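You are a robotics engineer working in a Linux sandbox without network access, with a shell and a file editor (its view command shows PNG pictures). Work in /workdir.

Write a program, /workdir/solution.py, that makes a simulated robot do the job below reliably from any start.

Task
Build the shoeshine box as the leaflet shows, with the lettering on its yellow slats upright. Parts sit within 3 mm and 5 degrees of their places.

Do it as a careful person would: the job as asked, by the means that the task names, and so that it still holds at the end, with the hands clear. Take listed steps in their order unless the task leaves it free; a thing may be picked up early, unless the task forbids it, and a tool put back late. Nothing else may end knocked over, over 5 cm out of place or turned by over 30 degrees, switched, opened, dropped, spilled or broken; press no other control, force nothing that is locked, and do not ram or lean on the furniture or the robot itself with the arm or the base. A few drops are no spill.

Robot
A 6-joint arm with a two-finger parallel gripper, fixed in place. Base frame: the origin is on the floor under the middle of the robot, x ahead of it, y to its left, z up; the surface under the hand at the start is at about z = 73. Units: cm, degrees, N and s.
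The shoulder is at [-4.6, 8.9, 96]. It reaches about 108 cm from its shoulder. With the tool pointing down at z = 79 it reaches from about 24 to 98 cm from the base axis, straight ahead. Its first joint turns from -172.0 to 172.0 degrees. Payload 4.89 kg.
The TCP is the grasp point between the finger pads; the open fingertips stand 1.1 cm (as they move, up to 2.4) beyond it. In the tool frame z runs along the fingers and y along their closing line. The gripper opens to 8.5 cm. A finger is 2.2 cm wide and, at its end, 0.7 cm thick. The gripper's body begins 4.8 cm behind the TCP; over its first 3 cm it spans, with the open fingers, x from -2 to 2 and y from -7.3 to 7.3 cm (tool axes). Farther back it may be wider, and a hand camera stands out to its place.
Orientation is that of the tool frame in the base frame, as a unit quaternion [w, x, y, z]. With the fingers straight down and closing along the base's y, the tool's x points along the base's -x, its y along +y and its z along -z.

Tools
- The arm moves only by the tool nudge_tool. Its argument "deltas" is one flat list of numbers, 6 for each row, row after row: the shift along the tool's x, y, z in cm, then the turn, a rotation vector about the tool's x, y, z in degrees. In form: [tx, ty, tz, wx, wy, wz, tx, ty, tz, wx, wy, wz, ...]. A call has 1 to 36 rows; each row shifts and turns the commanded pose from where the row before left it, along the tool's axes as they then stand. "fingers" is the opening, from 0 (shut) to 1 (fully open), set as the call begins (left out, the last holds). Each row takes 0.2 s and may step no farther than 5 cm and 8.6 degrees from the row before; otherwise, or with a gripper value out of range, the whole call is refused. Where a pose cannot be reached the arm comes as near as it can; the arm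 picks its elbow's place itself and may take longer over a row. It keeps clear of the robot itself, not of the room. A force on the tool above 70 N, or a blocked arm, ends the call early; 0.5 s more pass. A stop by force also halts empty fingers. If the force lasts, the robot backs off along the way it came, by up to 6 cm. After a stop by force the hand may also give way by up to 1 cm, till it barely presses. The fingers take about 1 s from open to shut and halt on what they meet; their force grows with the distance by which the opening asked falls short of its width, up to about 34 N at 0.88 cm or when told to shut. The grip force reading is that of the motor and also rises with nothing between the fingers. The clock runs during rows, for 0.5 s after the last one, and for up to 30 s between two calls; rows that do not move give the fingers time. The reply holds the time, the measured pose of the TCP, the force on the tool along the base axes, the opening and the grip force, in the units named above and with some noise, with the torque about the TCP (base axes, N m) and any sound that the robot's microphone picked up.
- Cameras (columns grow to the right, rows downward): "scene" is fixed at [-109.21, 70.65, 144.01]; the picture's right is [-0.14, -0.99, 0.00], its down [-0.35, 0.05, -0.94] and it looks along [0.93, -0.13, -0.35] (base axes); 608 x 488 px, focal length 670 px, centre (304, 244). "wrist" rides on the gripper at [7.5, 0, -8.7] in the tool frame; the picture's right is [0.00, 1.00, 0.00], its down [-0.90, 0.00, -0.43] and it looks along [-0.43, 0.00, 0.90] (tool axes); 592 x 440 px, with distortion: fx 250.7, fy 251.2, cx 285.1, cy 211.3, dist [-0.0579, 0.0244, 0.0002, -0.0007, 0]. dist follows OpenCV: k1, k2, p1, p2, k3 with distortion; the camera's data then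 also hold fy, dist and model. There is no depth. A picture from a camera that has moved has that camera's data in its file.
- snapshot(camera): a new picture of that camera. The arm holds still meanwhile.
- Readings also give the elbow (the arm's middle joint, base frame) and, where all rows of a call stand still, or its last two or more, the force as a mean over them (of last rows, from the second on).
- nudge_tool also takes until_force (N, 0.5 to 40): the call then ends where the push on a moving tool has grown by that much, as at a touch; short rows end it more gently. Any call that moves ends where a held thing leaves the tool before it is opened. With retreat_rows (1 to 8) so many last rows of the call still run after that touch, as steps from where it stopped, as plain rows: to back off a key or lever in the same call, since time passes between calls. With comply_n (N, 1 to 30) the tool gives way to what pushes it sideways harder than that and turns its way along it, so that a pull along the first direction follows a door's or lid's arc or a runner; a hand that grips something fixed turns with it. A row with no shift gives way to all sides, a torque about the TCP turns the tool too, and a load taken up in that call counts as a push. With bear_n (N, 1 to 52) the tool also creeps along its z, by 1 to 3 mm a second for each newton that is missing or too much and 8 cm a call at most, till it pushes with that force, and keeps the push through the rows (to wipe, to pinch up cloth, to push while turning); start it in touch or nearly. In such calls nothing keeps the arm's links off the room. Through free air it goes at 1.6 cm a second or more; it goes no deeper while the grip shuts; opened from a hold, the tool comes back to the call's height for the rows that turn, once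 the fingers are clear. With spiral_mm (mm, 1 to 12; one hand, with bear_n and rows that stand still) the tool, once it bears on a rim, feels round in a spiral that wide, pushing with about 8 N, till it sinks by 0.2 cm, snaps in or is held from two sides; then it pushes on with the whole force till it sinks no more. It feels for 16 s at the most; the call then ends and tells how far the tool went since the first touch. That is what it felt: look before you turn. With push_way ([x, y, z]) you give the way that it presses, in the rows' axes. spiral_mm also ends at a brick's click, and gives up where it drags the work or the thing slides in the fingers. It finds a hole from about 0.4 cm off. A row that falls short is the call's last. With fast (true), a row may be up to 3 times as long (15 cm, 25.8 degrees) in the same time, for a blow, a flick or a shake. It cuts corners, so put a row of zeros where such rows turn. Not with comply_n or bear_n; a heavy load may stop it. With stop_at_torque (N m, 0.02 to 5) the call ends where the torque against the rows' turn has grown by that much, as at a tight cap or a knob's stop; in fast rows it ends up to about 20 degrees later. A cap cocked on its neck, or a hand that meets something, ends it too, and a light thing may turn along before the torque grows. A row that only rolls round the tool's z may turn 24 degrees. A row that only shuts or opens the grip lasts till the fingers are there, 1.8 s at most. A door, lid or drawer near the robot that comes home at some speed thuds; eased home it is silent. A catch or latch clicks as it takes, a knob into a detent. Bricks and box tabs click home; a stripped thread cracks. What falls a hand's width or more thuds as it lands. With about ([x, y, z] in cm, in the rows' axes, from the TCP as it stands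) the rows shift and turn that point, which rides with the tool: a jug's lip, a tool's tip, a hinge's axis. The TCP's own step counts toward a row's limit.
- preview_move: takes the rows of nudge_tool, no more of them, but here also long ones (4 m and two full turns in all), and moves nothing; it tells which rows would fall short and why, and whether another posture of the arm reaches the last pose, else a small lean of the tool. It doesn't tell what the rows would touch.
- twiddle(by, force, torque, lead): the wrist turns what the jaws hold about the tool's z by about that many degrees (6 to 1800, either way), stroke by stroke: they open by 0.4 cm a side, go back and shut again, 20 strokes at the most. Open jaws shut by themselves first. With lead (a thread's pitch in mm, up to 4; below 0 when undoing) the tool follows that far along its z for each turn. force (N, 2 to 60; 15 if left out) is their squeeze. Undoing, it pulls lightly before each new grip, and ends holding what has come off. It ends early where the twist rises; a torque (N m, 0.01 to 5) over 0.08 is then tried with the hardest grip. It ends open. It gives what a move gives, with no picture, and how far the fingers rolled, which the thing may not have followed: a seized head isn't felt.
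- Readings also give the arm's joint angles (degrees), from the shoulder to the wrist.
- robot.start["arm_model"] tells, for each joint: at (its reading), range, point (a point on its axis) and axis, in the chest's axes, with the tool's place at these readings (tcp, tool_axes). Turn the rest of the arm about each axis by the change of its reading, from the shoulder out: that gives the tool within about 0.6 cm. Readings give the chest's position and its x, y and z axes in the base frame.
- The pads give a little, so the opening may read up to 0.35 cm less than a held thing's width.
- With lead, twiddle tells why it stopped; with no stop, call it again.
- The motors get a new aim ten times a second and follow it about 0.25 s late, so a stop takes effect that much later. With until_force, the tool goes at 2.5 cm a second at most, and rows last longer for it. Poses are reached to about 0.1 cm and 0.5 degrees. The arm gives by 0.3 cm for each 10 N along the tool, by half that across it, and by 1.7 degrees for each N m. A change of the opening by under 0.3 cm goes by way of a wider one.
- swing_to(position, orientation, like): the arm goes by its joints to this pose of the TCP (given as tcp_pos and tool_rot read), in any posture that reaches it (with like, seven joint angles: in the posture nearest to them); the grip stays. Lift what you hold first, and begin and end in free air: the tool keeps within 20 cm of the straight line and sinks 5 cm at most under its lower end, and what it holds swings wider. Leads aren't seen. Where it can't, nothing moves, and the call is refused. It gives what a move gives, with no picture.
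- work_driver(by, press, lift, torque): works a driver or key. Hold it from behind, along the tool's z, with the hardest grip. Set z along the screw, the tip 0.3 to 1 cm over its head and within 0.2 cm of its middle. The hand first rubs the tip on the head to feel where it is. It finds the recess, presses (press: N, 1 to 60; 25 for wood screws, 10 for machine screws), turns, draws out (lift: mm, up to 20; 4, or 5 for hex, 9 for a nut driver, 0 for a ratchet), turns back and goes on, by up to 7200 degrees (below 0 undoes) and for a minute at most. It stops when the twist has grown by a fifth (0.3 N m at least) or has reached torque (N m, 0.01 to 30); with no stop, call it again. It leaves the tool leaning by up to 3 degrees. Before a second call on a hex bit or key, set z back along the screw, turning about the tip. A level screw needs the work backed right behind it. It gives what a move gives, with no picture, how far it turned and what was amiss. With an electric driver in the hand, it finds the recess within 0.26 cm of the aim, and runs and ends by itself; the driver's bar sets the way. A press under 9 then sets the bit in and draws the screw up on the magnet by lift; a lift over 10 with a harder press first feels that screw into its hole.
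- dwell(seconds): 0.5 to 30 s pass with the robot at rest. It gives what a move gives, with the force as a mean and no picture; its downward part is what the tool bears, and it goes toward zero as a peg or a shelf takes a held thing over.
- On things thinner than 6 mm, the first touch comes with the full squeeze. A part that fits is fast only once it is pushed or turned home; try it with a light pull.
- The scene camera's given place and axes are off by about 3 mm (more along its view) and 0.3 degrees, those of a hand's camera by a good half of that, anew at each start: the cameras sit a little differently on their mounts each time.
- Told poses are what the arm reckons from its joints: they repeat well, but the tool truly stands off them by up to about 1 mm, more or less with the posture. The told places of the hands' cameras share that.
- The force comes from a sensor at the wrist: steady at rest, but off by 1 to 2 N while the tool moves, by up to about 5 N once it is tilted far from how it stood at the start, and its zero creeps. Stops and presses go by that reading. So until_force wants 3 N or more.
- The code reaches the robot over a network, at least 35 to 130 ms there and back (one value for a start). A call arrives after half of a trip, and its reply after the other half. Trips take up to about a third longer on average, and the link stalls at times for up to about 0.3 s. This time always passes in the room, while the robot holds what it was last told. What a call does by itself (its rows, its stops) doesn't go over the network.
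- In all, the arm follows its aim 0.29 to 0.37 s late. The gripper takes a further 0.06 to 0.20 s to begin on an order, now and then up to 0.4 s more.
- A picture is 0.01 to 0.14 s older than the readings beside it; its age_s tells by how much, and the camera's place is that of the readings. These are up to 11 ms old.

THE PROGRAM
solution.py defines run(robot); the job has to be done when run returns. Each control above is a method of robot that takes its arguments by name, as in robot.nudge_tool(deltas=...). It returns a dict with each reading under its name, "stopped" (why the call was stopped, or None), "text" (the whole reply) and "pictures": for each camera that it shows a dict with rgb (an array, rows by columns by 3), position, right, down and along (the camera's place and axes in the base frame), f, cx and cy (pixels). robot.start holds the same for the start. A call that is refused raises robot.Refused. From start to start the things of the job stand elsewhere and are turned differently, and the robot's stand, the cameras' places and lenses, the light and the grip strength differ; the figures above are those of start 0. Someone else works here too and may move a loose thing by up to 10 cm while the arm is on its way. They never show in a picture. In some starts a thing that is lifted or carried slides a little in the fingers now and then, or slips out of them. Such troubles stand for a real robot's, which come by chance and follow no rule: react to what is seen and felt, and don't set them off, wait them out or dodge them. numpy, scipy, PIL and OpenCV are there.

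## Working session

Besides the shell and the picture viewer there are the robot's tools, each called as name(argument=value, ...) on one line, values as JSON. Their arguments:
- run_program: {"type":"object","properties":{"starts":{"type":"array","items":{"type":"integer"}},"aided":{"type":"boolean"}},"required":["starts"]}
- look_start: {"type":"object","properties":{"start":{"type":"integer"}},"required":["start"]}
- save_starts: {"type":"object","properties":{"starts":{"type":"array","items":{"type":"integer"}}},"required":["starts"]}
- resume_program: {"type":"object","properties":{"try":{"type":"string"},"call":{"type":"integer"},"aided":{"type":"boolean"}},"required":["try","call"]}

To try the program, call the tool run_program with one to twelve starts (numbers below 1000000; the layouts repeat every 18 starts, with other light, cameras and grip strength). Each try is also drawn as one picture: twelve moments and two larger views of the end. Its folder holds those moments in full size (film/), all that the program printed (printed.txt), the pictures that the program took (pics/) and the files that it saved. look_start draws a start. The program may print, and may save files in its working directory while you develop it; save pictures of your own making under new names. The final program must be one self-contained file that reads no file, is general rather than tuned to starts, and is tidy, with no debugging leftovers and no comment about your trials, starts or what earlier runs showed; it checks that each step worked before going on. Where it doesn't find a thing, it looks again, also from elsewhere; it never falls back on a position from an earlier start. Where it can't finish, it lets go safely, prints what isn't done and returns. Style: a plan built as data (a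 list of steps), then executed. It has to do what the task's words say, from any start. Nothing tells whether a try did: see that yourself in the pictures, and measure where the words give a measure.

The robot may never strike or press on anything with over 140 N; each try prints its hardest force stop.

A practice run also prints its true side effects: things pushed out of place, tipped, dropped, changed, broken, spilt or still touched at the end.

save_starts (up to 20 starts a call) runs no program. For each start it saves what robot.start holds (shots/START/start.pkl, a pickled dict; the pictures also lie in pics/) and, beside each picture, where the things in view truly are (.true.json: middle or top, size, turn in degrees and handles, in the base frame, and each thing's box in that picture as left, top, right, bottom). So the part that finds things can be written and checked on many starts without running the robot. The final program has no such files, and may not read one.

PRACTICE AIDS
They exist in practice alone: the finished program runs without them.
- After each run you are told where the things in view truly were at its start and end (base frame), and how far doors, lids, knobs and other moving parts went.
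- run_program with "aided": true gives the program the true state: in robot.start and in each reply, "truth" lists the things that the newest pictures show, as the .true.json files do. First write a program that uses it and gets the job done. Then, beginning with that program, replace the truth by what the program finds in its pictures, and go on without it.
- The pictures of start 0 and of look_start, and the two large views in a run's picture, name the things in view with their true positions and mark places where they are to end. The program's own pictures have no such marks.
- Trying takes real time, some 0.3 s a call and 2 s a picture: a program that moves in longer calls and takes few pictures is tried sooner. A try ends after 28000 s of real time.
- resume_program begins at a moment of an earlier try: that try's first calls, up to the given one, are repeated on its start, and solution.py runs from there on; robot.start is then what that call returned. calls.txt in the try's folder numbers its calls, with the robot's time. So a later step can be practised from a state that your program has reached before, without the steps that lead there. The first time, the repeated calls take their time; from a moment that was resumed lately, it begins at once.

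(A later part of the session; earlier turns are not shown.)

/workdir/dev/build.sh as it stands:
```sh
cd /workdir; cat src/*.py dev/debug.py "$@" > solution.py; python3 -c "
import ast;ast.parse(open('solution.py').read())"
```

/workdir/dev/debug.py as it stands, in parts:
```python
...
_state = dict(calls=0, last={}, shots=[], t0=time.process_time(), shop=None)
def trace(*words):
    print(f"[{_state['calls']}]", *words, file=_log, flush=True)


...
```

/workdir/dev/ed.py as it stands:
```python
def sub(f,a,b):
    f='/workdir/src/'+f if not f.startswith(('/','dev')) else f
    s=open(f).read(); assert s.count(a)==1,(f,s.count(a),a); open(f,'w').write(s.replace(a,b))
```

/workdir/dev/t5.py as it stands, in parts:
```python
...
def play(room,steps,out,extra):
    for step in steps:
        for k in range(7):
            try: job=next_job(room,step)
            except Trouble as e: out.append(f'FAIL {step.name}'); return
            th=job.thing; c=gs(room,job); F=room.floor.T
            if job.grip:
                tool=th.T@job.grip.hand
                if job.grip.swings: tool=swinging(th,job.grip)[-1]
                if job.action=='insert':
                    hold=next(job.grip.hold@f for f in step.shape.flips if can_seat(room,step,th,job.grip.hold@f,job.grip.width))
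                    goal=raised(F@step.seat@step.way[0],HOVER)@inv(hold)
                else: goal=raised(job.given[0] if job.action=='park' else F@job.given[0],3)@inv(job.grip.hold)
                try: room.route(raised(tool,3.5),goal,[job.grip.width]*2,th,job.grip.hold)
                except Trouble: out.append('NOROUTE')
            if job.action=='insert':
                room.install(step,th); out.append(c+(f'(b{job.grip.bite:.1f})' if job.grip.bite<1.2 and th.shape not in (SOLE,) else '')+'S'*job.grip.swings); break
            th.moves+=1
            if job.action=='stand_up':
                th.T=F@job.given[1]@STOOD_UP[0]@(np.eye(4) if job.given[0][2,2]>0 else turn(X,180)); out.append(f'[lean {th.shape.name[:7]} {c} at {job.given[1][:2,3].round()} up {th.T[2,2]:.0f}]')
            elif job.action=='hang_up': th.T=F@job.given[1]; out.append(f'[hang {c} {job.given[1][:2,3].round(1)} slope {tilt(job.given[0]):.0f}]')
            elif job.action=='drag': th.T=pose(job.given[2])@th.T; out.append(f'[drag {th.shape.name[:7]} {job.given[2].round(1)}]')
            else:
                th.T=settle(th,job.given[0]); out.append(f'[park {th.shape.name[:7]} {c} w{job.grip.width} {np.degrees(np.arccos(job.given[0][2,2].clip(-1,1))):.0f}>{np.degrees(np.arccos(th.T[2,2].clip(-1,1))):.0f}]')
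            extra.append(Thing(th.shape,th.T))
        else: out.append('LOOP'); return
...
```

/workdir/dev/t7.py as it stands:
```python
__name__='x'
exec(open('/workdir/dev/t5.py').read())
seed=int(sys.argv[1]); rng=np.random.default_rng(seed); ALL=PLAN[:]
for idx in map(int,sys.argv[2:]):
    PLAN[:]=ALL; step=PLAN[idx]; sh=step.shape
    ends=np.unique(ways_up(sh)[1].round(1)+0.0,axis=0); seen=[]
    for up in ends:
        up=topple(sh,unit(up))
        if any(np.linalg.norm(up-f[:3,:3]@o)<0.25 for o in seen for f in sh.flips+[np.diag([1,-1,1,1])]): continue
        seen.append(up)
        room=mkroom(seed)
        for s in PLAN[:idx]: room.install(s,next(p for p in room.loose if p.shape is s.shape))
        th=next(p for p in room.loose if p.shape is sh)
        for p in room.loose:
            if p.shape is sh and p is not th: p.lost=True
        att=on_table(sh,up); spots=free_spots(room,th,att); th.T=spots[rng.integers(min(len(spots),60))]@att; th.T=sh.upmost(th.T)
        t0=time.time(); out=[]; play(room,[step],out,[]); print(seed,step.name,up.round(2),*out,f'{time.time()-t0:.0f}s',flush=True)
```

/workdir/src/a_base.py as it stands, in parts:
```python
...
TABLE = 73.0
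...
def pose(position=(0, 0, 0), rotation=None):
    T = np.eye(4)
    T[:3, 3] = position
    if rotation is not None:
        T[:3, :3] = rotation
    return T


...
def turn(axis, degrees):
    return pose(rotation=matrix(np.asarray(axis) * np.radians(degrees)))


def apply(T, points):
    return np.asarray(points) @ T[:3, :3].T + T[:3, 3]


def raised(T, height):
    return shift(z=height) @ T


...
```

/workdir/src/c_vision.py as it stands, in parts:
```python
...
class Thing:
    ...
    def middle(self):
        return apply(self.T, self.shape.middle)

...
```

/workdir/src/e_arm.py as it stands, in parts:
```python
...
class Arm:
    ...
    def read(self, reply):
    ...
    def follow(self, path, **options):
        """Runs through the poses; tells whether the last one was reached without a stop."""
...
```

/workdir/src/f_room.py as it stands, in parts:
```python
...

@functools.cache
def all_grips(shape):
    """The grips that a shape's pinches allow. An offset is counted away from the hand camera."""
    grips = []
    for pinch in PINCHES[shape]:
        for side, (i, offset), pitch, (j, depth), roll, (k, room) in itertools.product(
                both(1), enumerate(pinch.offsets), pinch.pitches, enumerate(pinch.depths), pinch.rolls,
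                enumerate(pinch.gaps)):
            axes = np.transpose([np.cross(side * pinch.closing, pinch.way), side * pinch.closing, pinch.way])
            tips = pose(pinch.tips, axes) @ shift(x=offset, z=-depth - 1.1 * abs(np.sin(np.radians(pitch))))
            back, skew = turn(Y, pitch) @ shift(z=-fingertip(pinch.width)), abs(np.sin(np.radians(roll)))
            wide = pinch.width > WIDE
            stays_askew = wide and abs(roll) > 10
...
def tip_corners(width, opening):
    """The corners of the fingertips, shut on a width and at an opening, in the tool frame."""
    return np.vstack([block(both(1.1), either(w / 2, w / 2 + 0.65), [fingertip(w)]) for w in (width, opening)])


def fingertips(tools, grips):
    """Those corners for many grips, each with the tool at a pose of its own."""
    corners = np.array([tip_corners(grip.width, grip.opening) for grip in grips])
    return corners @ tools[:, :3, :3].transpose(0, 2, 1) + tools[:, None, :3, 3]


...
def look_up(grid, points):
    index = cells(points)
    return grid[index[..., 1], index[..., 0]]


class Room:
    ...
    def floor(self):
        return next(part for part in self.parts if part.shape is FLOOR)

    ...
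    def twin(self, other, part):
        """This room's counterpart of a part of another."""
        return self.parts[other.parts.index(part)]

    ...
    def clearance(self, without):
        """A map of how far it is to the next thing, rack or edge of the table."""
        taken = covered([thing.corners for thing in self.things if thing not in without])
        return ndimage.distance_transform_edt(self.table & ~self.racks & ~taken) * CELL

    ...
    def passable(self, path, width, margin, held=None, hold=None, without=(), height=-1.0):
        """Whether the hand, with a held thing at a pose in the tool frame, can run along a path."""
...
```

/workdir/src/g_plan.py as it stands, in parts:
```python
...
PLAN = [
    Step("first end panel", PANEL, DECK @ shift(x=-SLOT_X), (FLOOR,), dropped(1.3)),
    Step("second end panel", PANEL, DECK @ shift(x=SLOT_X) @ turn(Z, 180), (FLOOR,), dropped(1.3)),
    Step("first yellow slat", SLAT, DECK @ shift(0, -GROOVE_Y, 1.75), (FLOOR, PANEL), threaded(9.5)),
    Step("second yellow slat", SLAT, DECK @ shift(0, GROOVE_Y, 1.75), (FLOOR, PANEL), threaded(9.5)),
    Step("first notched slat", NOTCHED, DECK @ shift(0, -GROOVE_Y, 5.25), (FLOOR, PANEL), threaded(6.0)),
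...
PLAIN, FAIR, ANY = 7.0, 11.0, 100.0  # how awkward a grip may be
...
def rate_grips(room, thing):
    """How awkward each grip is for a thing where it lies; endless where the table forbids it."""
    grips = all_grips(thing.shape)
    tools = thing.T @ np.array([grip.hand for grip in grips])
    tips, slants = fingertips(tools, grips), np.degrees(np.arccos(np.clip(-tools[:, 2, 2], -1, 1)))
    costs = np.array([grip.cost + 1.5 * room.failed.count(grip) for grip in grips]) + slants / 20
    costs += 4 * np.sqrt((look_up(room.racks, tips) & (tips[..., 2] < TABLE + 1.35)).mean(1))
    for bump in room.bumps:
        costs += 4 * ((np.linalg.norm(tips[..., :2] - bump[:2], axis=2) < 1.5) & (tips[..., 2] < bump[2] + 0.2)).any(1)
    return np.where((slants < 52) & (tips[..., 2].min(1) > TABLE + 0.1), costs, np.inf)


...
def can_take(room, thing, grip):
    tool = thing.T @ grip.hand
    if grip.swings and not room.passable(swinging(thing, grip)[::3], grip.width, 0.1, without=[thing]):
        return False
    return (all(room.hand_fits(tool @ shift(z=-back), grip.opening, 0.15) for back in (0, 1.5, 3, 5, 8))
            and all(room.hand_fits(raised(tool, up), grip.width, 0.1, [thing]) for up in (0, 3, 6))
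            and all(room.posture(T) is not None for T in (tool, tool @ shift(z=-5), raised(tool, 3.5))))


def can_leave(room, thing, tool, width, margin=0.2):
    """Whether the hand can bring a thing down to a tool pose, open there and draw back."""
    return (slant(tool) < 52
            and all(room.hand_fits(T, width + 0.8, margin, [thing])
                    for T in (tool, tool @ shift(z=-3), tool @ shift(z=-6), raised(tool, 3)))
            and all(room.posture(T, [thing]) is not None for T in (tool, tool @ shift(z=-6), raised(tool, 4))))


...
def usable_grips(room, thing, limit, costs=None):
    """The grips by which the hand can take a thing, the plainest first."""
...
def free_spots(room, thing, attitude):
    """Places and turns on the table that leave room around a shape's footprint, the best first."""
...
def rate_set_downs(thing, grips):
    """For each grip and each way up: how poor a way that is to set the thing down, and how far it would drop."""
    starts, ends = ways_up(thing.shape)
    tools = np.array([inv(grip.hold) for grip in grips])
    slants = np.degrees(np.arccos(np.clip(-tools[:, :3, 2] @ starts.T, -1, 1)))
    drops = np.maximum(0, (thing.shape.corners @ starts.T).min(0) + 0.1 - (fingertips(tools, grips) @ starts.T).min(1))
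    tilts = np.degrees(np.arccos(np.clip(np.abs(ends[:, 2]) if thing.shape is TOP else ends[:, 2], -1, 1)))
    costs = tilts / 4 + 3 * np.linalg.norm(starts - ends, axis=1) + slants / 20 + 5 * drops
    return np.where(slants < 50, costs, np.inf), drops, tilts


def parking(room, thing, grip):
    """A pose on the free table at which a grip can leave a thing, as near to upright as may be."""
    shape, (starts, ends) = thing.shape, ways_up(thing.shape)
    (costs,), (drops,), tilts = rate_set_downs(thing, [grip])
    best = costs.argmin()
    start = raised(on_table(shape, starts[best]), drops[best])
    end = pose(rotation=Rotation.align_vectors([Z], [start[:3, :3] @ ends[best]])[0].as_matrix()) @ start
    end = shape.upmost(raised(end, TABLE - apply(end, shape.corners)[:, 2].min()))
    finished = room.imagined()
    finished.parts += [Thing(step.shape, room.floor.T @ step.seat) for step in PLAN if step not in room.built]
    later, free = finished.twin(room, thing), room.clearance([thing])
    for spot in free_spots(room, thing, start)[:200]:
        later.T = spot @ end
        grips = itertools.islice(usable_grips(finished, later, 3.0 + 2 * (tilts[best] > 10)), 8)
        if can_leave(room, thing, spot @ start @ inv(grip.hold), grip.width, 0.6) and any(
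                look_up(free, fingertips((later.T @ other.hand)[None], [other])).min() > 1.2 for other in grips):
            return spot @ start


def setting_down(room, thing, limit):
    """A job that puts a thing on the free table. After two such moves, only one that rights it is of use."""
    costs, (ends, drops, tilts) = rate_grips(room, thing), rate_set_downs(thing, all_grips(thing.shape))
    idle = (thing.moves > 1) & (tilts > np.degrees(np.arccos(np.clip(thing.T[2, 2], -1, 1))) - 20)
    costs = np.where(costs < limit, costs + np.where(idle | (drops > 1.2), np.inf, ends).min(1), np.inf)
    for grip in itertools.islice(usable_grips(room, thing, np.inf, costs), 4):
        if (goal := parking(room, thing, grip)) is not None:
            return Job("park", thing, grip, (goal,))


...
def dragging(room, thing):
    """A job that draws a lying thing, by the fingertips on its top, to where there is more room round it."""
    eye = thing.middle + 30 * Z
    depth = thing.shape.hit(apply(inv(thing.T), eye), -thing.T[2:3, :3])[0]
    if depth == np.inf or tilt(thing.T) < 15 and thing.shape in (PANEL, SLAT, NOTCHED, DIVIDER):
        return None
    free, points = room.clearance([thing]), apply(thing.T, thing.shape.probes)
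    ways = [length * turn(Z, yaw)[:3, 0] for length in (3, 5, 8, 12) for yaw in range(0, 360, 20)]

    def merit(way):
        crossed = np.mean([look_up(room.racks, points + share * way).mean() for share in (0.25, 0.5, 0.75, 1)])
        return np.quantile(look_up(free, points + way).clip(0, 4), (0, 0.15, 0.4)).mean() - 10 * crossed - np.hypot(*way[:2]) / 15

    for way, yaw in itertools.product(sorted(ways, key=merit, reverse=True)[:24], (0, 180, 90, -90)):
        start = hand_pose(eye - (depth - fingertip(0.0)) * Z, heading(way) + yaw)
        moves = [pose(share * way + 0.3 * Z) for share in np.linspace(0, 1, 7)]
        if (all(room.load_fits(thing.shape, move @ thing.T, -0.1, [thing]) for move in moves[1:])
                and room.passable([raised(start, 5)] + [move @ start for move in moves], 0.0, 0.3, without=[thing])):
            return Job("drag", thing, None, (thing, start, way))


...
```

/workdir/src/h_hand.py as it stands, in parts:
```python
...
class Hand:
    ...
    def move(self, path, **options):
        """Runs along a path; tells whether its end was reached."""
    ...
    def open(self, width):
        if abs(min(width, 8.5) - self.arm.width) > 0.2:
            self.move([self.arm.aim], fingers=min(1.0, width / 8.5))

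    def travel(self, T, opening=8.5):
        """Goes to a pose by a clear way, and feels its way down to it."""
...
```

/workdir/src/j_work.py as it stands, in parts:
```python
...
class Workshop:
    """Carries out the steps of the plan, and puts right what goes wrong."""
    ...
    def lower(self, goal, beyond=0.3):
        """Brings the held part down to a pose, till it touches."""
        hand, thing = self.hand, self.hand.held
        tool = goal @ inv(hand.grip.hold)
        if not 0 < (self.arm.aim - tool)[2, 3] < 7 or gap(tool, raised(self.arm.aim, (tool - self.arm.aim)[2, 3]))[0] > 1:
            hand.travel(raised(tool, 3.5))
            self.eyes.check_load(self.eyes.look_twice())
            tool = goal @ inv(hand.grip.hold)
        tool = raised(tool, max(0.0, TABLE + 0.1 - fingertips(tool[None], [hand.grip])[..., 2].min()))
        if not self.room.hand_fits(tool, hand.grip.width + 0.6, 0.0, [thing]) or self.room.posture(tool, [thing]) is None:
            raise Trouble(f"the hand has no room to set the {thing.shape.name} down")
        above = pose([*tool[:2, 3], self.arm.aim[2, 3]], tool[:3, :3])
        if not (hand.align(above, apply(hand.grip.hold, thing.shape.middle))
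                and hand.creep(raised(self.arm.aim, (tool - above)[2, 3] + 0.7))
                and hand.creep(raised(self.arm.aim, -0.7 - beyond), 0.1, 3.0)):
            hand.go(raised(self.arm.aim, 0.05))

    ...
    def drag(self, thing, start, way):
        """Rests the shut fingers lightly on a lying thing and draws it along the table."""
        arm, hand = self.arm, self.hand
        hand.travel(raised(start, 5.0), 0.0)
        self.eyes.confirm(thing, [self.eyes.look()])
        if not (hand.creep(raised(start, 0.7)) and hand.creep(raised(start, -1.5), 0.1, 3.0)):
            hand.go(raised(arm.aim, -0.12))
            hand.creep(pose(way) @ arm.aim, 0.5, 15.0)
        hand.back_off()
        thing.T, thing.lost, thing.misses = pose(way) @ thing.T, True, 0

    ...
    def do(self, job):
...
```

```bash
cd /workdir && cat > /tmp/e9.py <<'EOF'
exec(open('dev/ed.py').read())
sub('src/f_room.py','''def fingertips(tools, grips):
    """Those corners for many grips, each with the tool at a pose of its own."""
    corners = np.array([tip_corners(grip.width, grip.opening) for grip in grips])
    return corners @ tools[:, :3, :3].transpose(0, 2, 1) + tools[:, None, :3, 3]
''','''@functools.cache
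def grip_table(shape):
    """For all grips of a shape, in its frame: the corners of the fingertips, the way in and the cost."""
    grips = all_grips(shape)
    return (np.array([apply(grip.hand, tip_corners(grip.width, grip.opening)) for grip in grips]),
            np.array([grip.hand[:3, 2] for grip in grips]), np.array([grip.cost for grip in grips]))


def above_table(tool, grip):
    """A tool pose, raised as far as the fingertips need to stay off the table."""
    return raised(tool, max(0.0, TABLE + 0.1 - apply(tool, tip_corners(grip.width, grip.opening))[:, 2].min()))
''')
sub('src/g_plan.py','''    grips = all_grips(thing.shape)
    tools = thing.T @ np.array([grip.hand for grip in grips])
    tips, slants = fingertips(tools, grips), np.degrees(np.arccos(np.clip(-tools[:, 2, 2], -1, 1)))
    costs = np.array([grip.cost + 1.5 * room.failed.count(grip) for grip in grips]) + slants / 20
    costs += 4''','''    grips, (tips, ways, costs) = all_grips(thing.shape), grip_table(thing.shape)
    tips, slants = apply(thing.T, tips), np.degrees(np.arccos(np.clip(-ways @ thing.T[2, :3], -1, 1)))
    costs = costs + slants / 20
    costs += 4''')
sub('src/g_plan.py','''    for bump in room.bumps:
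        costs +=''','''    for grip in room.failed:
        if grip in grips:
            costs[grips.index(grip)] += 1.5
    for bump in room.bumps:
        costs +=''')
sub('src/g_plan.py','''    drops = np.maximum(0, (thing.shape.corners @ starts.T).min(0) + 0.1 - (fingertips(tools, grips) @ starts.T).min(1))
''','''    tips = np.array([apply(tool, tip_corners(grip.width, grip.opening)) for tool, grip in zip(tools, grips)])
    drops = np.maximum(0, (thing.shape.corners @ starts.T).min(0) + 0.1 - (tips @ starts.T).min(1))
''')
sub('src/g_plan.py','''def parking(room, thing, grip):
    """A pose on the free table at which a grip can leave a thing, as near to upright as may be."""''',
'''def parking(room, thing, grip, choosy=False):
    """A pose on the free table at which a grip can leave a thing, as near to upright as may be.
    Where the thing will be easy to take again is best, and if one is choosy nothing else will do."""''')
sub('src/g_plan.py','''    later, free = finished.twin(room, thing), room.clearance([thing])
    for spot in free_spots(room, thing, start)[:200]:
        later.T = spot @ end
        grips = itertools.islice(usable_grips(finished, later, 3.0 + 2 * (tilts[best] > 10)), 8)
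        if can_leave(room, thing, spot @ start @ inv(grip.hold), grip.width, 0.6) and any(
                look_up(free, fingertips((later.T @ other.hand)[None], [other])).min() > 1.2 for other in grips):
            return spot @ start
''','''    later, free, possible = finished.twin(room, thing), room.clearance([thing]), []
    for spot in free_spots(room, thing, start)[:200]:
        if len(possible) < 40 and can_leave(room, thing, spot @ start @ inv(grip.hold), grip.width, 0.6):
            possible.append(spot @ start)
            later.T = spot @ end
            roomy = look_up(free, apply(later.T, grip_table(shape)[0])).min(1) > 1.2
            costs = np.where(roomy, rate_grips(finished, later), np.inf)
            if next(usable_grips(finished, later, min(3.0 + 2 * (tilts[best] > 10), np.sort(costs)[25]), costs), None):
                return possible[-1]
    return possible[0] if possible and not choosy else None
''')
sub('src/g_plan.py','''(goal := parking(room, thing, grip)) is not None:''','''(goal := parking(room, thing, grip, limit < ANY)) is not None:''')
sub('src/g_plan.py','''    if depth == np.inf or tilt''','''    if depth == np.inf or thing.moves > 5 or tilt''')
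sub('src/j_work.py','''        tool = thing.T @ grip.hand
        tool = raised(tool, max(0.0, TABLE + 0.1 - fingertips(tool[None], [grip])[..., 2].min()))
''','''        tool = above_table(thing.T @ grip.hand, grip)
''')
sub('src/j_work.py','''        tool = raised(tool, max(0.0, TABLE + 0.1 - fingertips(tool[None], [hand.grip])[..., 2].min()))
''','''        tool = above_table(tool, hand.grip)
''')
sub('src/j_work.py','''thing.T, thing.lost, thing.misses = pose(way) @ thing.T, True, 0''','''thing.T, thing.lost, thing.misses, thing.moves = pose(way) @ thing.T, True, 0, thing.moves + 1''')
EOF
python /tmp/e9.py; grep -n "fingertips(" src/*.py dev/debug.py; sed -i 's/^            th.moves+=1/            th.moves+=1/' dev/t5.py
(timeout 400 python dev/t7.py 4 9 10 11 2 > /tmp/a.txt 2>&1 &) ; timeout 400 python dev/t7.py 27 2 4 6 9 10 11 > /tmp/b.txt 2>&1; sleep 5; cut -c1-230 /tmp/a.txt /tmp/b.txt
```

```text
src/f_room.py:105:def fingertips(tools, grips):
src/g_plan.py:83:    tips, slants = fingertips(tools, grips), np.degrees(np.arccos(np.clip(-tools[:, 2, 2], -1, 1)))
src/g_plan.py:237:    drops = np.maximum(0, (thing.shape.corners @ starts.T).min(0) + 0.1 - (fingertips(tools, grips) @ starts.T).min(1))
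src/g_plan.py:258:                look_up(free, fingertips((later.T @ other.hand)[None], [other])).min() > 1.2 for other in grips):
src/j_work.py:37:        tool = raised(tool, max(0.0, TABLE + 0.1 - fingertips(tool[None], [grip])[..., 2].min()))
src/j_work.py:66:        tool = raised(tool, max(0.0, TABLE + 0.1 - fingertips(tool[None], [hand.grip])[..., 2].min()))
4 top board [-1.  0.  0.] [drag top boa [-0.5 -3.   0. ]] [drag top boa [1.5 2.6 0. ]] [drag top boa [2.3 1.9 0. ]] FAIL top board 3s
27 first yellow slat [-1.  0.  0.] [drag yellow  [3. 0. 0.]] [drag yellow  [3. 0. 0.]] [drag yellow  [3. 0. 0.]] [drag yellow  [-0.5 -3.   0. ]] [drag yellow  [3. 0. 0.]] [drag yellow  [-0.5 -3.   0. ]] [drag yellow  [3. 0. 0.]] L
27 first yellow slat [ 0. -1.  0.] [lean yellow  0.0 at [ 0. -8.] up 1] 0.8 1sTraceback (most recent call last):
  File "/tmp/e9.py", line 2, in <module>
    sub('src/f_room.py','''def fingertips(tools, grips):
    ~~~^^^^^^^^^^^^^^^^^^^^^^^^^^^^^^^^^^^^^^^^^^^^^^^^^
        """Those corners for many grips, each with the tool at a pose of its own."""
        ^^^^^^^^^^^^^^^^^^^^^^^^^^^^^^^^^^^^^^^^^^^^^^^^^^^^^^^^^^^^^^^^^^^^^^^^^^^^
    ...<12 lines>...
        return raised(tool, max(0.0, TABLE + 0.1 - apply(tool, tip_corners(grip.width, grip.opening))[:, 2].min()))
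        ^^^^^^^^^^^^^^^^^^^^^^^^^^^^^^^^^^^^^^^^^^^^^^^^^^^^^^^^^^^^^^^^^^^^^^^^^^^^^^^^^^^^^^^^^^^^^^^^^^^^^^^^^^^
    ''')
    ^^^^
  File "<string>", line 3, in sub
FileNotFoundError: [Errno 2] No such file or directory: '/workdir/src/src/f_room.py'
```

```bash
cd /workdir && cat dev/ed.py; sed -i "s#sub('src/#sub('#" /tmp/e9.py && python /tmp/e9.py && grep -n "fingertips(" src/*.py dev/debug.py; 
(timeout 200 python dev/t7.py 4 9 10 11 2 > /tmp/a.txt 2>&1 &) ; timeout 200 python dev/t7.py 27 2 4 6 9 10 11 > /tmp/b.txt 2>&1; sleep 5; cut -c1-230 /tmp/a.txt /tmp/b.txt
```

```text
def sub(f,a,b):
    f='/workdir/src/'+f if not f.startswith(('/','dev')) else f
    s=open(f).read(); assert s.count(a)==1,(f,s.count(a),a); open(f,'w').write(s.replace(a,b))
4 top board [-1.  0.  0.] [drag top boa [-0.5 -3.   0. ]] [drag top boa [1.5 2.6 0. ]] [drag top boa [2.3 1.9 0. ]] FAIL top board 4s
4 top board [ 0. -1.  0.] [park top boa 0.0 w1.4 110>0] 0.8 8s
4 top board [ 0.  0. -1.] 0.8 0s
4 heel tread [-1.  0.  0.] [park heel tr 0.0 w5.0 70>0] 0.0 5s
4 heel tread [-0.04 -1.    0.  ] [park heel tr 0.1 w1.9000000000000001 60>25] 1.9 1s
4 heel tread [ 0.   -0.43  0.9 ] 2.5 0s
4 heel tread [ 0.  0. -1.] [park heel tr 5.4 w7.4 100>90] [park heel tr 0.1 w1.9000000000000001 60>25] 1.9 3s
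4 heel tread [0. 0. 1.] 0.0 0s
4 heel tread [0.4  0.   0.92] 1.2 0s
4 heel tread [1. 0. 0.] [park heel tr 0.0 w5.0 70>23] 2.4 4s
4 sole tread [-1.  0.  0.] [park sole tr 0.0 w5.7 80>15] 0.7 3s
4 sole tread [-0.26  0.    0.97] 0.8 0s
4 sole tread [-0.15 -0.99  0.  ] [park sole tr 0.4 w1.3 70>25] 1.8 3s
4 sole tread [-0.06 -0.42  0.91] 1.9 0s
4 sole tread [ 0.  0. -1.] [park sole tr 7.2 w5.7 90>90] [park sole tr 0.0 w5.7 80>15] 0.7 4s
4 sole tread [0. 0. 1.] 0.0 0s
4 sole tread [1. 0. 0.] 6.7 0s
4 first yellow slat [-1.  0.  0.] [drag yellow  [2.8 1.  0. ]] [drag yellow  [2.3 1.9 0. ]] [drag yellow  [2.3 1.9 0. ]] [drag yellow  [-0.5  3.   0. ]] [drag yellow  [-0.5 -3.   0. ]] [drag yellow  [0.5 3.  0. ]] FAIL first yello
4 first yellow slat [ 0. -1.  0.] [lean yellow  0.0 at [0. 8.] up 1] 0.8 1s
4 first yellow slat [ 0.  0. -1.] [park yellow  0.0 w0.8 160>90] [lean yellow  0.0 at [0. 8.] up 1] 0.8 7s
4 first yellow slat [0. 0. 1.] 0.0 1s
27 first yellow slat [-1.  0.  0.] [drag yellow  [3. 0. 0.]] [drag yellow  [3. 0. 0.]] [drag yellow  [3. 0. 0.]] [drag yellow  [-0.5 -3.   0. ]] [drag yellow  [3. 0. 0.]] [drag yellow  [-0.5 -3.   0. ]] FAIL first yellow slat 15s
27 first yellow slat [ 0. -1.  0.] [lean yellow  0.0 at [ 0. -8.] up 1] 0.8 1s
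27 first yellow slat [ 0.  0. -1.] [park yellow  0.0 w0.8 160>90] [lean yellow  0.0 at [ 0. -8.] up 1] 0.8 7s
27 first yellow slat [0. 0. 1.] 0.0 1s
27 first notched slat [-1.  0.  0.] [drag notched [3. 0. 0.]] [drag notched [-0.5 -3.   0. ]] [drag notched [-0.5 -3.   0. ]] [drag notched [3. 0. 0.]] [drag notched [-0.5 -3.   0. ]] [drag notched [-0.5 -3.   0. ]] FAIL first not
27 first notched slat [ 0. -1.  0.] [lean notched 0.8 at [ 0. -8.] up 1] 2.8 2s
27 first notched slat [ 0.  0. -1.] [park notched 0.0 w0.8 170>90] [lean notched 0.8 at [ 0. -8.] up 1] 2.8 8s
27 first notched slat [0. 0. 1.] 0.0 1s
27 first divider [-1.  0.  0.] [hang 1.6 [2.3 0. ] slope 78] 2.3 1s
27 first divider [-0.01 -0.97  0.26] 5.6 1s
27 first divider [ 0.  0. -1.] [park divider 3.6 w0.6 110>75] 5.3 1s
27 first divider [0. 0. 1.] 2.3 1s
27 top board [-1.  0.  0.] [drag top boa [3. 0. 0.]] [drag top boa [-0.5 -3.   0. ]] [drag top boa [3. 0. 0.]] [drag top boa [-0.5 -3.   0. ]] [drag top boa [-0.5 -3.   0. ]] [drag top boa [3. 0. 0.]] FAIL top board 5s
27 top board [ 0. -1.  0.] [park top boa 0.0 w1.4 110>0] 0.8 5s
27 top board [ 0.  0. -1.] 1.1 0s
27 heel tread [-1.  0.  0.] [park heel tr 0.0 w5.0 70>0] 0.0 5s
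27 heel tread [-0.04 -1.    0.  ] [park heel tr 0.1 w1.9000000000000001 60>25] 1.3 1s
27 heel tread [ 0.   -0.43  0.9 ] 1.9 0s
27 heel tread [ 0.  0. -1.] [park heel tr 5.4 w5.0 100>90] 6.8 0s
27 heel tread [0. 0. 1.] 0.0 0s
27 heel tread [0.4  0.   0.92] 1.2 0s
27 heel tread [1. 0. 0.] [park heel tr 0.0 w5.0 70>23] 1.8 4s
27 sole tread [-1.  0.  0.] [park sole tr 0.0 w5.7 80>15] 0.7 3s
27 sole tread [-0.26  0.    0.97] 0.8 0s
27 sole tread [-0.15 -0.99  0.  ] [park sole tr 0.4 w1.3 70>25] 1.8 3s
27 sole tread [-0.06 -0.42  0.91] 1.9 0s
27 sole tread [ 0.  0. -1.] [park sole tr 0.0 w5.7 180>180] [park sole tr 0.0 w5.7 180>180] [drag sole tr [ 1.5 -2.6  0. ]] [drag sole tr [-1.5  2.6  0. ]] [drag sole tr [ 1.5 -2.6  0. ]] [drag sole tr [-1.5  2.6  0. ]] FAIL sole 
27 sole tread [0. 0. 1.] 0.0 0s
27 sole tread [1. 0. 0.] [park sole tr 0.0 w5.7 80>0] 0.0 3s
```

```bash
cd /workdir && cat > dev/drop.py <<'EOF'


# practice harness: lets chosen parts fall once while they are carried
_DROPS, _LAST = (0, 1, 6, 8), 12
_dropped, _insert = set(), Workshop.insert


def _dropping(self, step):
    room, hand, arm, part = self.room, self.hand, self.arm, self.hand.held
    _state["talk"] = False
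    if step in _dropped or PLAN.index(step) not in _DROPS:
        return _insert(self, step)
    _dropped.add(step)
    rng = np.random.default_rng(int(abs(room.floor.T[0, 3]) * 1e4) + PLAN.index(step))
    for _ in range(60):
        spot = part.middle + rng.uniform(0.0, 0.8) * (room.floor.middle - part.middle)
        tool = pose([*spot[:2], TABLE + rng.uniform(14, 24)]) @ turn(Z, rng.uniform(-30, 30)) @ turn(rng.normal(size=3) * 0.6, 6) @ pose(-part.middle) @ arm.tool
        if room.passable([tool], arm.width, 1.0, part, hand.grip.hold):
            break
    hand.travel(tool)
    trace("DROP", part.shape.name, part.middle.round(1))
    arm.follow([arm.aim], fingers=min(1, (arm.width + 0.5) / 8.5))
    arm.follow([arm.aim], fingers=0.0)
    hand.move([arm.aim] * 3)


Workshop.insert = _dropping
del PLAN[_LAST:]
EOF
sed -i 's/_DROPS, _LAST = (0, 1, 6, 8), 12/_DROPS, _LAST = (0, 1), 2/' dev/drop.py; sh dev/build.sh dev/drop.py
```

```text
(no output)
```

run_program(starts=[54,55,56,57,58,59], aided=true)

```text
start 54: the program ran to its end; ended at 1907 s after 669 calls; force stops 0; side effects: sb end0 on the floor; picture: runs/018_start54/film.png
truly, at the start (base frame, cm): floor board middle [48.4, 39.8, 73.8], turned 125.0 degrees; end panel middle [60.5, 23.9, 81.4], turned -45.0 degrees; end panel middle [65.8, 18.6, 81.4], turned -45.0 degrees; yellow slat middle [35.7, 51.2, 73.4], turned 34.0 degrees; notched slat middle [30.1, 62.9, 75.2], turned 46.0 degrees; yellow slat middle [30.3, 57.0, 75.2], turned 45.0 degrees; notched slat middle [23.7, 65.7, 75.2], turned 45.0 degrees; divider middle [72.4, 37.5, 77.6], turned -45.0 degrees; divider middle [75.8, 34.1, 77.6], turned -45.0 degrees; divider middle [79.2, 30.7, 77.6], turned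 -45.0 degrees; top board middle [20.3, 73.3, 75.1], turned 45.0 degrees; sole tread middle [49.0, 64.7, 74.3], turned -74.0 degrees; heel tread middle [59.9, 55.9, 74.5], turned -124.0 degrees; leaflet middle [70.8, 71.2, 86.3], turned -42.0 degrees
truly, at the end (base frame, cm): floor board middle [48.4, 39.8, 73.8], turned 125.0 degrees; end panel middle [23.2, 20.8, 3.3], turned 44.0 degrees; end panel middle [54.5, 31.1, 81.4], turned 124.0 degrees; yellow slat middle [35.7, 51.2, 73.4], turned 34.0 degrees; notched slat middle [30.1, 62.9, 75.2], turned 46.0 degrees; yellow slat middle [30.3, 57.0, 75.2], turned 45.0 degrees; notched slat middle [23.7, 65.7, 75.2], turned 45.0 degrees; divider middle [72.4, 37.5, 77.6], turned -45.0 degrees; divider middle [75.8, 34.1, 77.6], turned -45.0 degrees; divider middle [79.2, 30.7, 77.6], turned -45.0 degrees; top board middle [20.3, 73.3, 75.1], turned 45.0 degrees; sole tread middle [49.0, 64.7, 74.3], turned -74.0 degrees; heel tread middle [59.9, 55.9, 74.5], turned -124.0 degrees; leaflet middle [70.8, 71.2, 86.3], turned -42.0 degrees

start 55: the program ran to its end; ended at 1721 s after 651 calls; force stops 0; side effects: sb end0 on the floor; picture: runs/018_start55/film.png
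truly, at the start (base frame, cm): floor board middle [35.4, 47.4, 73.8], turned 166.0 degrees; end panel middle [46.4, 23.9, 81.4], turned -45.0 degrees; end panel middle [51.7, 18.6, 81.4], turned -45.0 degrees; yellow slat middle [19.1, 56.2, 75.2], turned 45.0 degrees; notched slat middle [12.7, 62.5, 75.2], turned 45.0 degrees; yellow slat middle [15.9, 59.4, 75.2], turned 45.0 degrees; notched slat middle [9.5, 65.7, 75.2], turned 45.0 degrees; divider middle [58.3, 37.5, 77.6], turned -45.0 degrees; divider middle [61.7, 34.1, 77.6], turned -45.0 degrees; divider middle [65.1, 30.7, 77.6], turned -45.0 degrees; top board middle [0.5, 76.5, 74.6], turned 9.0 degrees; sole tread middle [31.4, 78.4, 74.3], turned 70.0 degrees; heel tread middle [21.7, 85.7, 74.5], turned 168.0 degrees
truly, at the end (base frame, cm): floor board middle [35.4, 47.4, 73.8], turned 166.0 degrees; end panel middle [-21.4, -61.4, 1.0], turned 32.0 degrees; end panel middle [45.7, 44.9, 81.4], turned 166.0 degrees; yellow slat middle [19.1, 56.2, 75.2], turned 45.0 degrees; notched slat middle [12.7, 62.5, 75.2], turned 45.0 degrees; yellow slat middle [15.9, 59.4, 75.2], turned 45.0 degrees; notched slat middle [9.5, 65.7, 75.2], turned 45.0 degrees; divider middle [58.3, 37.5, 77.6], turned -45.0 degrees; divider middle [61.7, 34.1, 77.6], turned -45.0 degrees; divider middle [65.1, 30.7, 77.6], turned -45.0 degrees; top board middle [0.5, 76.5, 74.6], turned 9.0 degrees; sole tread middle [31.4, 78.4, 74.3], turned 70.0 degrees; heel tread middle [21.7, 85.7, 74.5], turned 168.0 degrees

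start 56: the program ran to its end; ended at 347 s after 164 calls; force stops 0; side effects: none; picture: runs/018_start56/film.png
truly, at the start (base frame, cm): floor board middle [42.3, 45.9, 73.8], turned 162.0 degrees; end panel middle [57.0, 27.4, 81.4], turned -45.0 degrees; end panel middle [62.3, 22.1, 81.4], turned -45.0 degrees; yellow slat middle [29.7, 59.7, 75.2], turned 45.0 degrees; notched slat middle [23.3, 66.1, 75.2], turned 45.0 degrees; yellow slat middle [26.5, 62.9, 75.2], turned 45.0 degrees; notched slat middle [20.1, 69.3, 75.2], turned 45.0 degrees; divider middle [68.9, 41.0, 77.6], turned -45.0 degrees; divider middle [72.3, 37.6, 77.6], turned -45.0 degrees; divider middle [75.7, 34.2, 77.6], turned -45.0 degrees; top board middle [8.4, 75.9, 74.7], turned 4.0 degrees; sole tread middle [42.1, 74.1, 74.5], turned -45.0 degrees; heel tread middle [50.0, 66.6, 74.5], turned -119.0 degrees
truly, at the end (base frame, cm): floor board middle [42.3, 45.9, 73.8], turned 162.0 degrees; end panel middle [52.4, 42.7, 81.4], turned 163.0 degrees; end panel middle [32.2, 49.1, 81.4], turned -18.0 degrees; yellow slat middle [29.7, 59.7, 75.2], turned 45.0 degrees; notched slat middle [23.3, 66.1, 75.2], turned 45.0 degrees; yellow slat middle [26.5, 62.9, 75.2], turned 45.0 degrees; notched slat middle [20.1, 69.3, 75.2], turned 45.0 degrees; divider middle [68.9, 41.0, 77.6], turned -45.0 degrees; divider middle [72.3, 37.6, 77.6], turned -45.0 degrees; divider middle [75.7, 34.2, 77.6], turned -45.0 degrees; top board middle [8.4, 75.9, 74.7], turned 4.0 degrees; sole tread middle [42.1, 74.1, 74.5], turned -45.0 degrees; heel tread middle [50.0, 66.6, 74.5], turned -119.0 degrees

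start 57: the program ran to its end; ended at 663 s after 287 calls; force stops 6, the hardest at 106 N; side effects: none; picture: runs/018_start57/film.png
truly, at the start (base frame, cm): floor board middle [45.5, 50.9, 73.8], turned 176.0 degrees; end panel middle [60.5, 31.0, 81.4], turned -45.0 degrees; end panel middle [65.8, 25.7, 81.4], turned -45.0 degrees; yellow slat middle [33.2, 63.3, 75.2], turned 45.0 degrees; notched slat middle [26.8, 69.6, 75.2], turned 45.0 degrees; yellow slat middle [29.0, 65.5, 75.2], turned 45.0 degrees; notched slat middle [23.7, 72.8, 75.2], turned 45.0 degrees; divider middle [72.4, 44.5, 77.6], turned -45.0 degrees; divider middle [75.8, 41.2, 77.6], turned -45.0 degrees; divider middle [79.2, 37.8, 77.6], turned -45.0 degrees; top board middle [13.2, 82.5, 74.4], turned 36.0 degrees; sole tread middle [48.7, 78.4, 74.2], turned 136.0 degrees; heel tread middle [39.1, 93.6, 74.5], turned -91.0 degrees
truly, at the end (base frame, cm): floor board middle [45.5, 50.9, 73.8], turned 176.0 degrees; end panel middle [56.1, 50.2, 81.4], turned 176.0 degrees; end panel middle [71.2, 19.7, 74.6], turned 135.0 degrees; yellow slat middle [33.2, 63.3, 75.2], turned 45.0 degrees; notched slat middle [26.8, 69.6, 75.2], turned 45.0 degrees; yellow slat middle [29.0, 65.5, 75.2], turned 45.0 degrees; notched slat middle [23.7, 72.8, 75.2], turned 45.0 degrees; divider middle [72.4, 44.5, 77.6], turned -45.0 degrees; divider middle [75.8, 41.2, 77.6], turned -45.0 degrees; divider middle [79.2, 37.8, 77.6], turned -45.0 degrees; top board middle [13.2, 82.5, 74.4], turned 36.0 degrees; sole tread middle [48.7, 78.4, 74.2], turned 136.0 degrees; heel tread middle [39.1, 93.6, 74.5], turned -91.0 degrees

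start 58: the program ran to its end; ended at 2346 s after 837 calls; force stops 0; side effects: none; picture: runs/018_start58/film.png
truly, at the start (base frame, cm): floor board middle [33.1, 36.0, 73.8], turned 39.0 degrees; end panel middle [42.9, 20.4, 81.4], turned -45.0 degrees; end panel middle [48.2, 15.1, 81.4], turned -45.0 degrees; yellow slat middle [20.4, 46.7, 74.7], turned 49.0 degrees; notched slat middle [8.9, 58.7, 75.2], turned 45.0 degrees; yellow slat middle [12.4, 52.5, 75.2], turned 49.0 degrees; notched slat middle [5.9, 65.8, 74.7], turned 43.0 degrees; divider middle [54.7, 33.9, 77.6], turned -45.0 degrees; divider middle [58.1, 30.5, 77.6], turned -45.0 degrees; divider middle [61.5, 27.2, 77.6], turned -45.0 degrees; top board middle [2.6, 69.8, 75.1], turned 45.0 degrees; sole tread middle [43.3, 52.7, 74.2], turned -46.0 degrees; heel tread middle [16.1, 82.9, 74.6], turned 111.0 degrees
truly, at the end (base frame, cm): floor board middle [33.1, 36.0, 73.8], turned 39.0 degrees; end panel middle [30.8, 14.7, 68.2], turned 45.0 degrees; end panel middle [24.9, 29.3, 81.4], turned 39.0 degrees; yellow slat middle [20.4, 46.7, 74.7], turned 49.0 degrees; notched slat middle [8.9, 58.7, 75.2], turned 45.0 degrees; yellow slat middle [12.4, 52.5, 75.2], turned 49.0 degrees; notched slat middle [5.9, 65.8, 74.7], turned 43.0 degrees; divider middle [54.7, 33.9, 77.6], turned -45.0 degrees; divider middle [58.1, 30.5, 77.6], turned -45.0 degrees; divider middle [61.5, 27.2, 77.6], turned -45.0 degrees; top board middle [2.6, 69.8, 75.1], turned 45.0 degrees; sole tread middle [43.3, 52.7, 74.2], turned -46.0 degrees; heel tread middle [16.1, 82.9, 74.6], turned 111.0 degrees

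start 59: the program ran to its end; ended at 1543 s after 628 calls; force stops 0; side effects: sb end1 on the floor; picture: runs/018_start59/film.png
truly, at the start (base frame, cm): floor board middle [55.8, 45.3, 73.8], turned 54.0 degrees; end panel middle [60.5, 23.9, 81.4], turned -45.0 degrees; end panel middle [65.8, 18.6, 81.4], turned -45.0 degrees; yellow slat middle [34.2, 49.8, 74.7], turned 31.0 degrees; notched slat middle [26.8, 62.5, 75.2], turned 45.0 degrees; yellow slat middle [30.0, 62.4, 75.2], turned 45.0 degrees; notched slat middle [20.5, 67.2, 74.7], turned 45.0 degrees; divider middle [72.4, 37.5, 77.6], turned -45.0 degrees; divider middle [75.8, 34.1, 77.6], turned -45.0 degrees; divider middle [79.2, 30.7, 77.6], turned -45.0 degrees; top board middle [13.4, 75.2, 73.7], turned -135.0 degrees; sole tread middle [49.7, 70.6, 74.2], turned 142.0 degrees; heel tread middle [33.3, 85.4, 74.5], turned 20.0 degrees
truly, at the end (base frame, cm): floor board middle [55.8, 45.3, 73.8], turned 54.0 degrees; end panel middle [49.7, 36.7, 81.4], turned 54.0 degrees; end panel middle [47.7, -6.5, 7.4], turned -27.0 degrees; yellow slat middle [34.2, 49.8, 74.7], turned 31.0 degrees; notched slat middle [26.8, 62.5, 75.2], turned 45.0 degrees; yellow slat middle [30.0, 62.4, 75.2], turned 45.0 degrees; notched slat middle [20.5, 67.2, 74.7], turned 45.0 degrees; divider middle [72.4, 37.5, 77.6], turned -45.0 degrees; divider middle [75.8, 34.1, 77.6], turned -45.0 degrees; divider middle [79.2, 30.7, 77.6], turned -45.0 degrees; top board middle [13.4, 75.2, 73.7], turned -135.0 degrees; sole tread middle [49.7, 70.6, 74.2], turned 142.0 degrees; heel tread middle [33.3, 85.4, 74.5], turned 20.0 degrees
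```

```bash
cd /workdir; cut -c1-200 runs/018_start57/log.txt | head -120
```

```text
[23] survey 14 [(array([0.01, 0.  , 0.08]), array([ 0.07, -0.21,  0.09])), (array([ 0.21,  0.36, -0.53]), array([-0.25, -0.12, -0.33]))]
[23] first end panel JOB insert end panel [60.5 31.  81.3] tilt 0 cost 0.0 w 1.2 3.2 slant 0 0s
[27]   confirm end panel [(0.6, 214)] [-0.02 -0.02 -0.01] [0.1 0.  0.2]
[30]   confirm end panel [(0.54, 212)] [ 0.02  0.01 -0.  ] [ 0.  -0.1 -0. ]
[34]   closed 1.2 [0.14 0.09 0.05] [-0.01 -0.01  0.07]
[37]   load [(0.52, 110), (0.74, 126)] [ 0.  0. -0.] [-0. -0.  0.] bite 3.57
[38] DROP end panel [56.9 35.7 87.6]
[39] TRUTH end panel [51.0, 40.7, 76.0] -100.0 88 off [ -5.89   5.03 -11.66]
[40] TRUTH end panel [51.0, 40.5, 75.4] -94.0 86 off [ -5.88   4.83 -12.26]
[41] NOTE first end panel: the end panel slipped out of the fingers
[41]   let_go
[51]   found end panel [50.9 40.6 75.3] -93 up [0.99 0.13 0.07] 0.79
[51] first end panel JOB insert end panel [50.9 40.6 75.3] tilt 86 cost 1.0 w 3.0 5.3 slant 4 0s
[55]   confirm end panel [(0.8, 137)] [ 0.   -0.03 -0.05] [ 0.6 -0.1 -0.1]
[58]   confirm end panel [(0.78, 119)] [0.   0.01 0.02] [-0.1 -0.1 -0. ]
[62]   closed 3.12 [0.32 0.5  0.37] [0.   0.08 0.08]
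[63] TRUTH end panel [58.7, 35.8, 83.1] -38.0 4 off [ 0.53 -0.46 -0.52]
[67]   load [(0.85, 183), (0.77, 122)] [0.62 0.1  0.73] [-0.7  4.2  0. ] bite 0.37
[67] NOTE first end panel: the end panel slid in the fingers
[67]   let_go
[67]   set_down
[67] NOTE there is no clear way
[67]   set_down
[71]   load [(0.86, 182), (0.9, 122)] [ 0.04 -0.03 -0.03] [ 0.3 -0.1 -0. ] bite 0.39
[74] STOP  stopped in row 11: the force on the tool changed b [69.93, 53.38, 90.85] [0.1, 0.7, 0.7]
[78]   confirm end panel [(0.85, 199)] [-0.05  0.06 -0.15] [0.1 0.  0.1]
[87] first end panel JOB insert end panel [70.4 52.6 80.9] tilt 0 cost 0.0 w 1.2 3.2 slant 0 0s
[90]   confirm end panel [(0.61, 214)] [0.06 0.01 0.  ] [ 0.  -0.1  0.2]
[93]   confirm end panel [(0.56, 212)] [0.04 0.   0.02] [-0.1  0.  -0. ]
[97]   closed 1.2 [ 0.73  0.46 -0.01] [-0.03  0.11 -0.03]
[100]   load [(0.54, 112), (0.9, 115)] [ 0.06 -0.   -0.02] [0.  0.3 0. ] bite 3.49
[105]   load [(0.68, 75), (0.79, 214)] [-0.09 -0.01 -0.09] [ 0.  -0.6 -0.1] bite 3.58
[111]   press -0.02 [ 0.86 -1.56 12.3 ] [-0.09  0.15  0.  ]
[114]   load [(0.67, 73), (0.8, 157)] [-0.05 -0.01  0.04] [ 0.  0. -0.] bite 3.54
[118]   sits first end panel True [(0.62, 175), (0.81, 181)] [ 0.01  0.02 -0.07] [0.2 0.  0.1]
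[118] second end panel JOB insert end panel [65.8 25.7 81.2] tilt 0 cost 0.0 w 1.2 3.2 slant 0 0s
[122]   confirm end panel [(0.57, 215)] [ 0.03  0.   -0.04] [ 0.  -0.1  0.1]
[125]   confirm end panel [(0.53, 213)] [ 0.02 -0.    0.02] [-0.  -0.1 -0.1]
[129]   closed 1.2 [0.87 0.58 0.69] [0.05 0.05 0.01]
[132]   load [(0.53, 110), (0.76, 127)] [ 0.04 -0.01 -0.05] [0.1 0.2 0. ] bite 3.56
[133] DROP end panel [64.3 27.5 89.3]
[134] TRUTH end panel [69.2, 21.3, 75.7] 110.0 93 off [  4.93  -6.22 -13.59]
[135] TRUTH end panel [69.1, 21.6, 75.0] 135.0 103 off [  4.83  -5.92 -14.29]
[136] NOTE second end panel: the end panel slipped out of the fingers
[136]   let_go
[146]   found end panel [69.1 21.6 74.9] 134 up [-0.97  0.01 -0.23] 0.84
[146] second end panel JOB drag end panel [69.1 21.6 74.9] tilt 77 [ 6.13 -5.14  0.  ] 0s
[150]   confirm end panel [(0.88, 134)] [-0.01  0.02  0.02] [-0.1  0.1  0.1]
[152] STOP  stopped in row 6: the force on the tool changed by [69.11, 21.68, 78.73] [0.2, 0.5, 0.7]
[154] TRUTH end panel [69.7, 20.9, 74.9] 135.0 102 off [ 0.57 -0.74 -0.02]
[164]   found end panel [69.7 21.  74.8] 134 up [-0.98  0.   -0.22] 0.78
[164] second end panel JOB drag end panel [69.7 21.  74.8] tilt 78 [ 6.13 -5.14  0.  ] 0s
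[168]   confirm end panel [(0.86, 135)] [ 0.04 -0.03 -0.03] [-0.2  0.2  0. ]
[170] STOP  stopped in row 7: the force on the tool changed by [69.66, 21.05, 78.59] [1.0, 0.8, 0.3]
[172] TRUTH end panel [70.1, 20.6, 74.8] 135.0 102 off [ 0.36 -0.34  0.04]
[182]   found end panel [70.1 20.7 74.7] 135 up [-0.98  0.   -0.21] 0.78
[182] second end panel JOB drag end panel [70.1 20.7 74.7] tilt 78 [ 3.83 -3.21  0.  ] 0s
[186]   confirm end panel [(0.88, 134)] [ 0.04 -0.01  0.01] [-0.1  0.1  0. ]
[188] STOP  stopped in row 6: the force on the tool changed by [70.06, 20.77, 78.5] [0.1, 0.9, 0.1]
[200]   found end panel [70.4 20.4 74.7] 135 up [-0.98  0.   -0.2 ] 0.81
[200] second end panel JOB drag end panel [70.4 20.4 74.7] tilt 79 [ 3.83 -3.21  0.  ] 0s
[205]   confirm end panel [(0.87, 134)] [ 0.01 -0.01 -0.02] [ 0.   0.1 -0. ]
[207] STOP  stopped in row 6: the force on the tool changed by [70.43, 20.41, 78.39] [0.8, 0.2, 0.7]
[219]   found end panel [70.5 20.3 74.6] 134 up [-0.98  0.   -0.2 ] 0.81
[219] second end panel JOB drag end panel [70.5 20.3 74.6] tilt 79 [ 3.83 -3.21  0.  ] 0s
[223]   confirm end panel [(0.85, 135)] [0.02 0.01 0.01] [-0.1  0.3  0. ]
[225] STOP  stopped in row 7: the force on the tool changed by [70.48, 20.27, 78.39] [1.2, 0.5, -0.4]
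[237]   found end panel [70.8 20.1 74.6] 135 up [-0.98  0.   -0.19] 0.81
[237] second end panel JOB drag end panel [70.8 20.1 74.6] tilt 79 [ 2.3  -1.93  0.  ] 0s
[241]   confirm end panel [(0.86, 135)] [ 0.02 -0.   -0.01] [-0.  0. -0.]
[243] STOP  stopped in row 6: the force on the tool changed by [70.77, 20.1, 78.35] [0.2, 1.1, 0.6]
[255]   found end panel [71.2 19.7 74.5] 134 up [-0.98  0.   -0.18] 0.84
[255] NOTE second end panel: no part can be taken to its seat
[255]   let_go
[264] NOTE second end panel: no part can be taken to its seat
[264]   let_go
[273] NOTE second end panel: no part can be taken to its seat
[273]   let_go
[275] STOP {'stops so far': '1, the hardest at 96 N'} stopped in row 4: the force on the tool passed its [87.84, 13.07, 98.15] [1.3, -1.5, -3.2]
[275] NOTE second end panel: the arm was stopped on its way
[275]   let_go
[276] STOP {'stops so far': '1, the hardest at 96 N'}  [86.77, 14.09, 105.06] [0.5, 0.0, -1.1]
[277] STOP {'stops so far': '2, the hardest at 106 N'} stopped in row 4: the force on the tool passed its [87.96, 12.89, 102.86] [0.8, -1.5, -1.8]
[277] NOTE second end panel: the arm was stopped on its way
[277]   let_go
[278] STOP {'stops so far': '2, the hardest at 106 N'}  [86.98, 14.12, 109.61] [1.1, 0.5, -0.7]
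[279] STOP {'out of reach, approached as far as the arm can': 'row 5 (row 5: joint 3 at its end (1 is at the shoulder); short by 0.5 cm and 1.0 degrees)', 'stops so far': '3, the hardest at 106 N'} st
[279] NOTE second end panel: the arm was stopped on its way
[279]   let_go
[280] STOP {'stops so far': '3, the hardest at 106 N'}  [86.46, 14.04, 115.59] [0.9, -0.1, -0.3]
[281] STOP {'stops so far': '4, the hardest at 106 N'} stopped in row 8: the force on the tool passed its [84.84, 10.61, 114.91] [-6.6, 5.0, -2.1]
[281] NOTE second end panel: the arm was stopped on its way
[281]   let_go
[282] STOP {'stops so far': '4, the hardest at 106 N'}  [84.34, 11.42, 118.86] [1.0, 0.5, -1.0]
[283] STOP {'stops so far': '5, the hardest at 106 N'} stopped in row 6: the force on the tool passed its [83.36, 9.6, 119.43] [2.3, 0.2, -1.3]
[283] NOTE second end panel: the arm was stopped on its way
[283]   let_go
[284] STOP {'stops so far': '6, the hardest at 106 N'} stopped in row 6: the force on the tool passed its [81.58, 8.24, 119.68] [-1.3, 1.5, -0.6]
[284] NOTE second end panel: the arm was stopped on its way
[285] STOP {'stops so far': '6, the hardest at 106 N'}  [43.34, 25.2, 121.16] [0.2, 0.3, -0.3]
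[286] STOP {'stops so far': '6, the hardest at 106 N'}  [43.1, 25.97, 106.48] [0.5, 0.8, 0.1]
[287] STOP {'stops so far': '6, the hardest at 106 N'}  [43.14, 24.64, 105.02] [0.1, 0.4, 0.2]
[287] NOTE Not done: second end panel
[287] cpu 69 pictures 87
```

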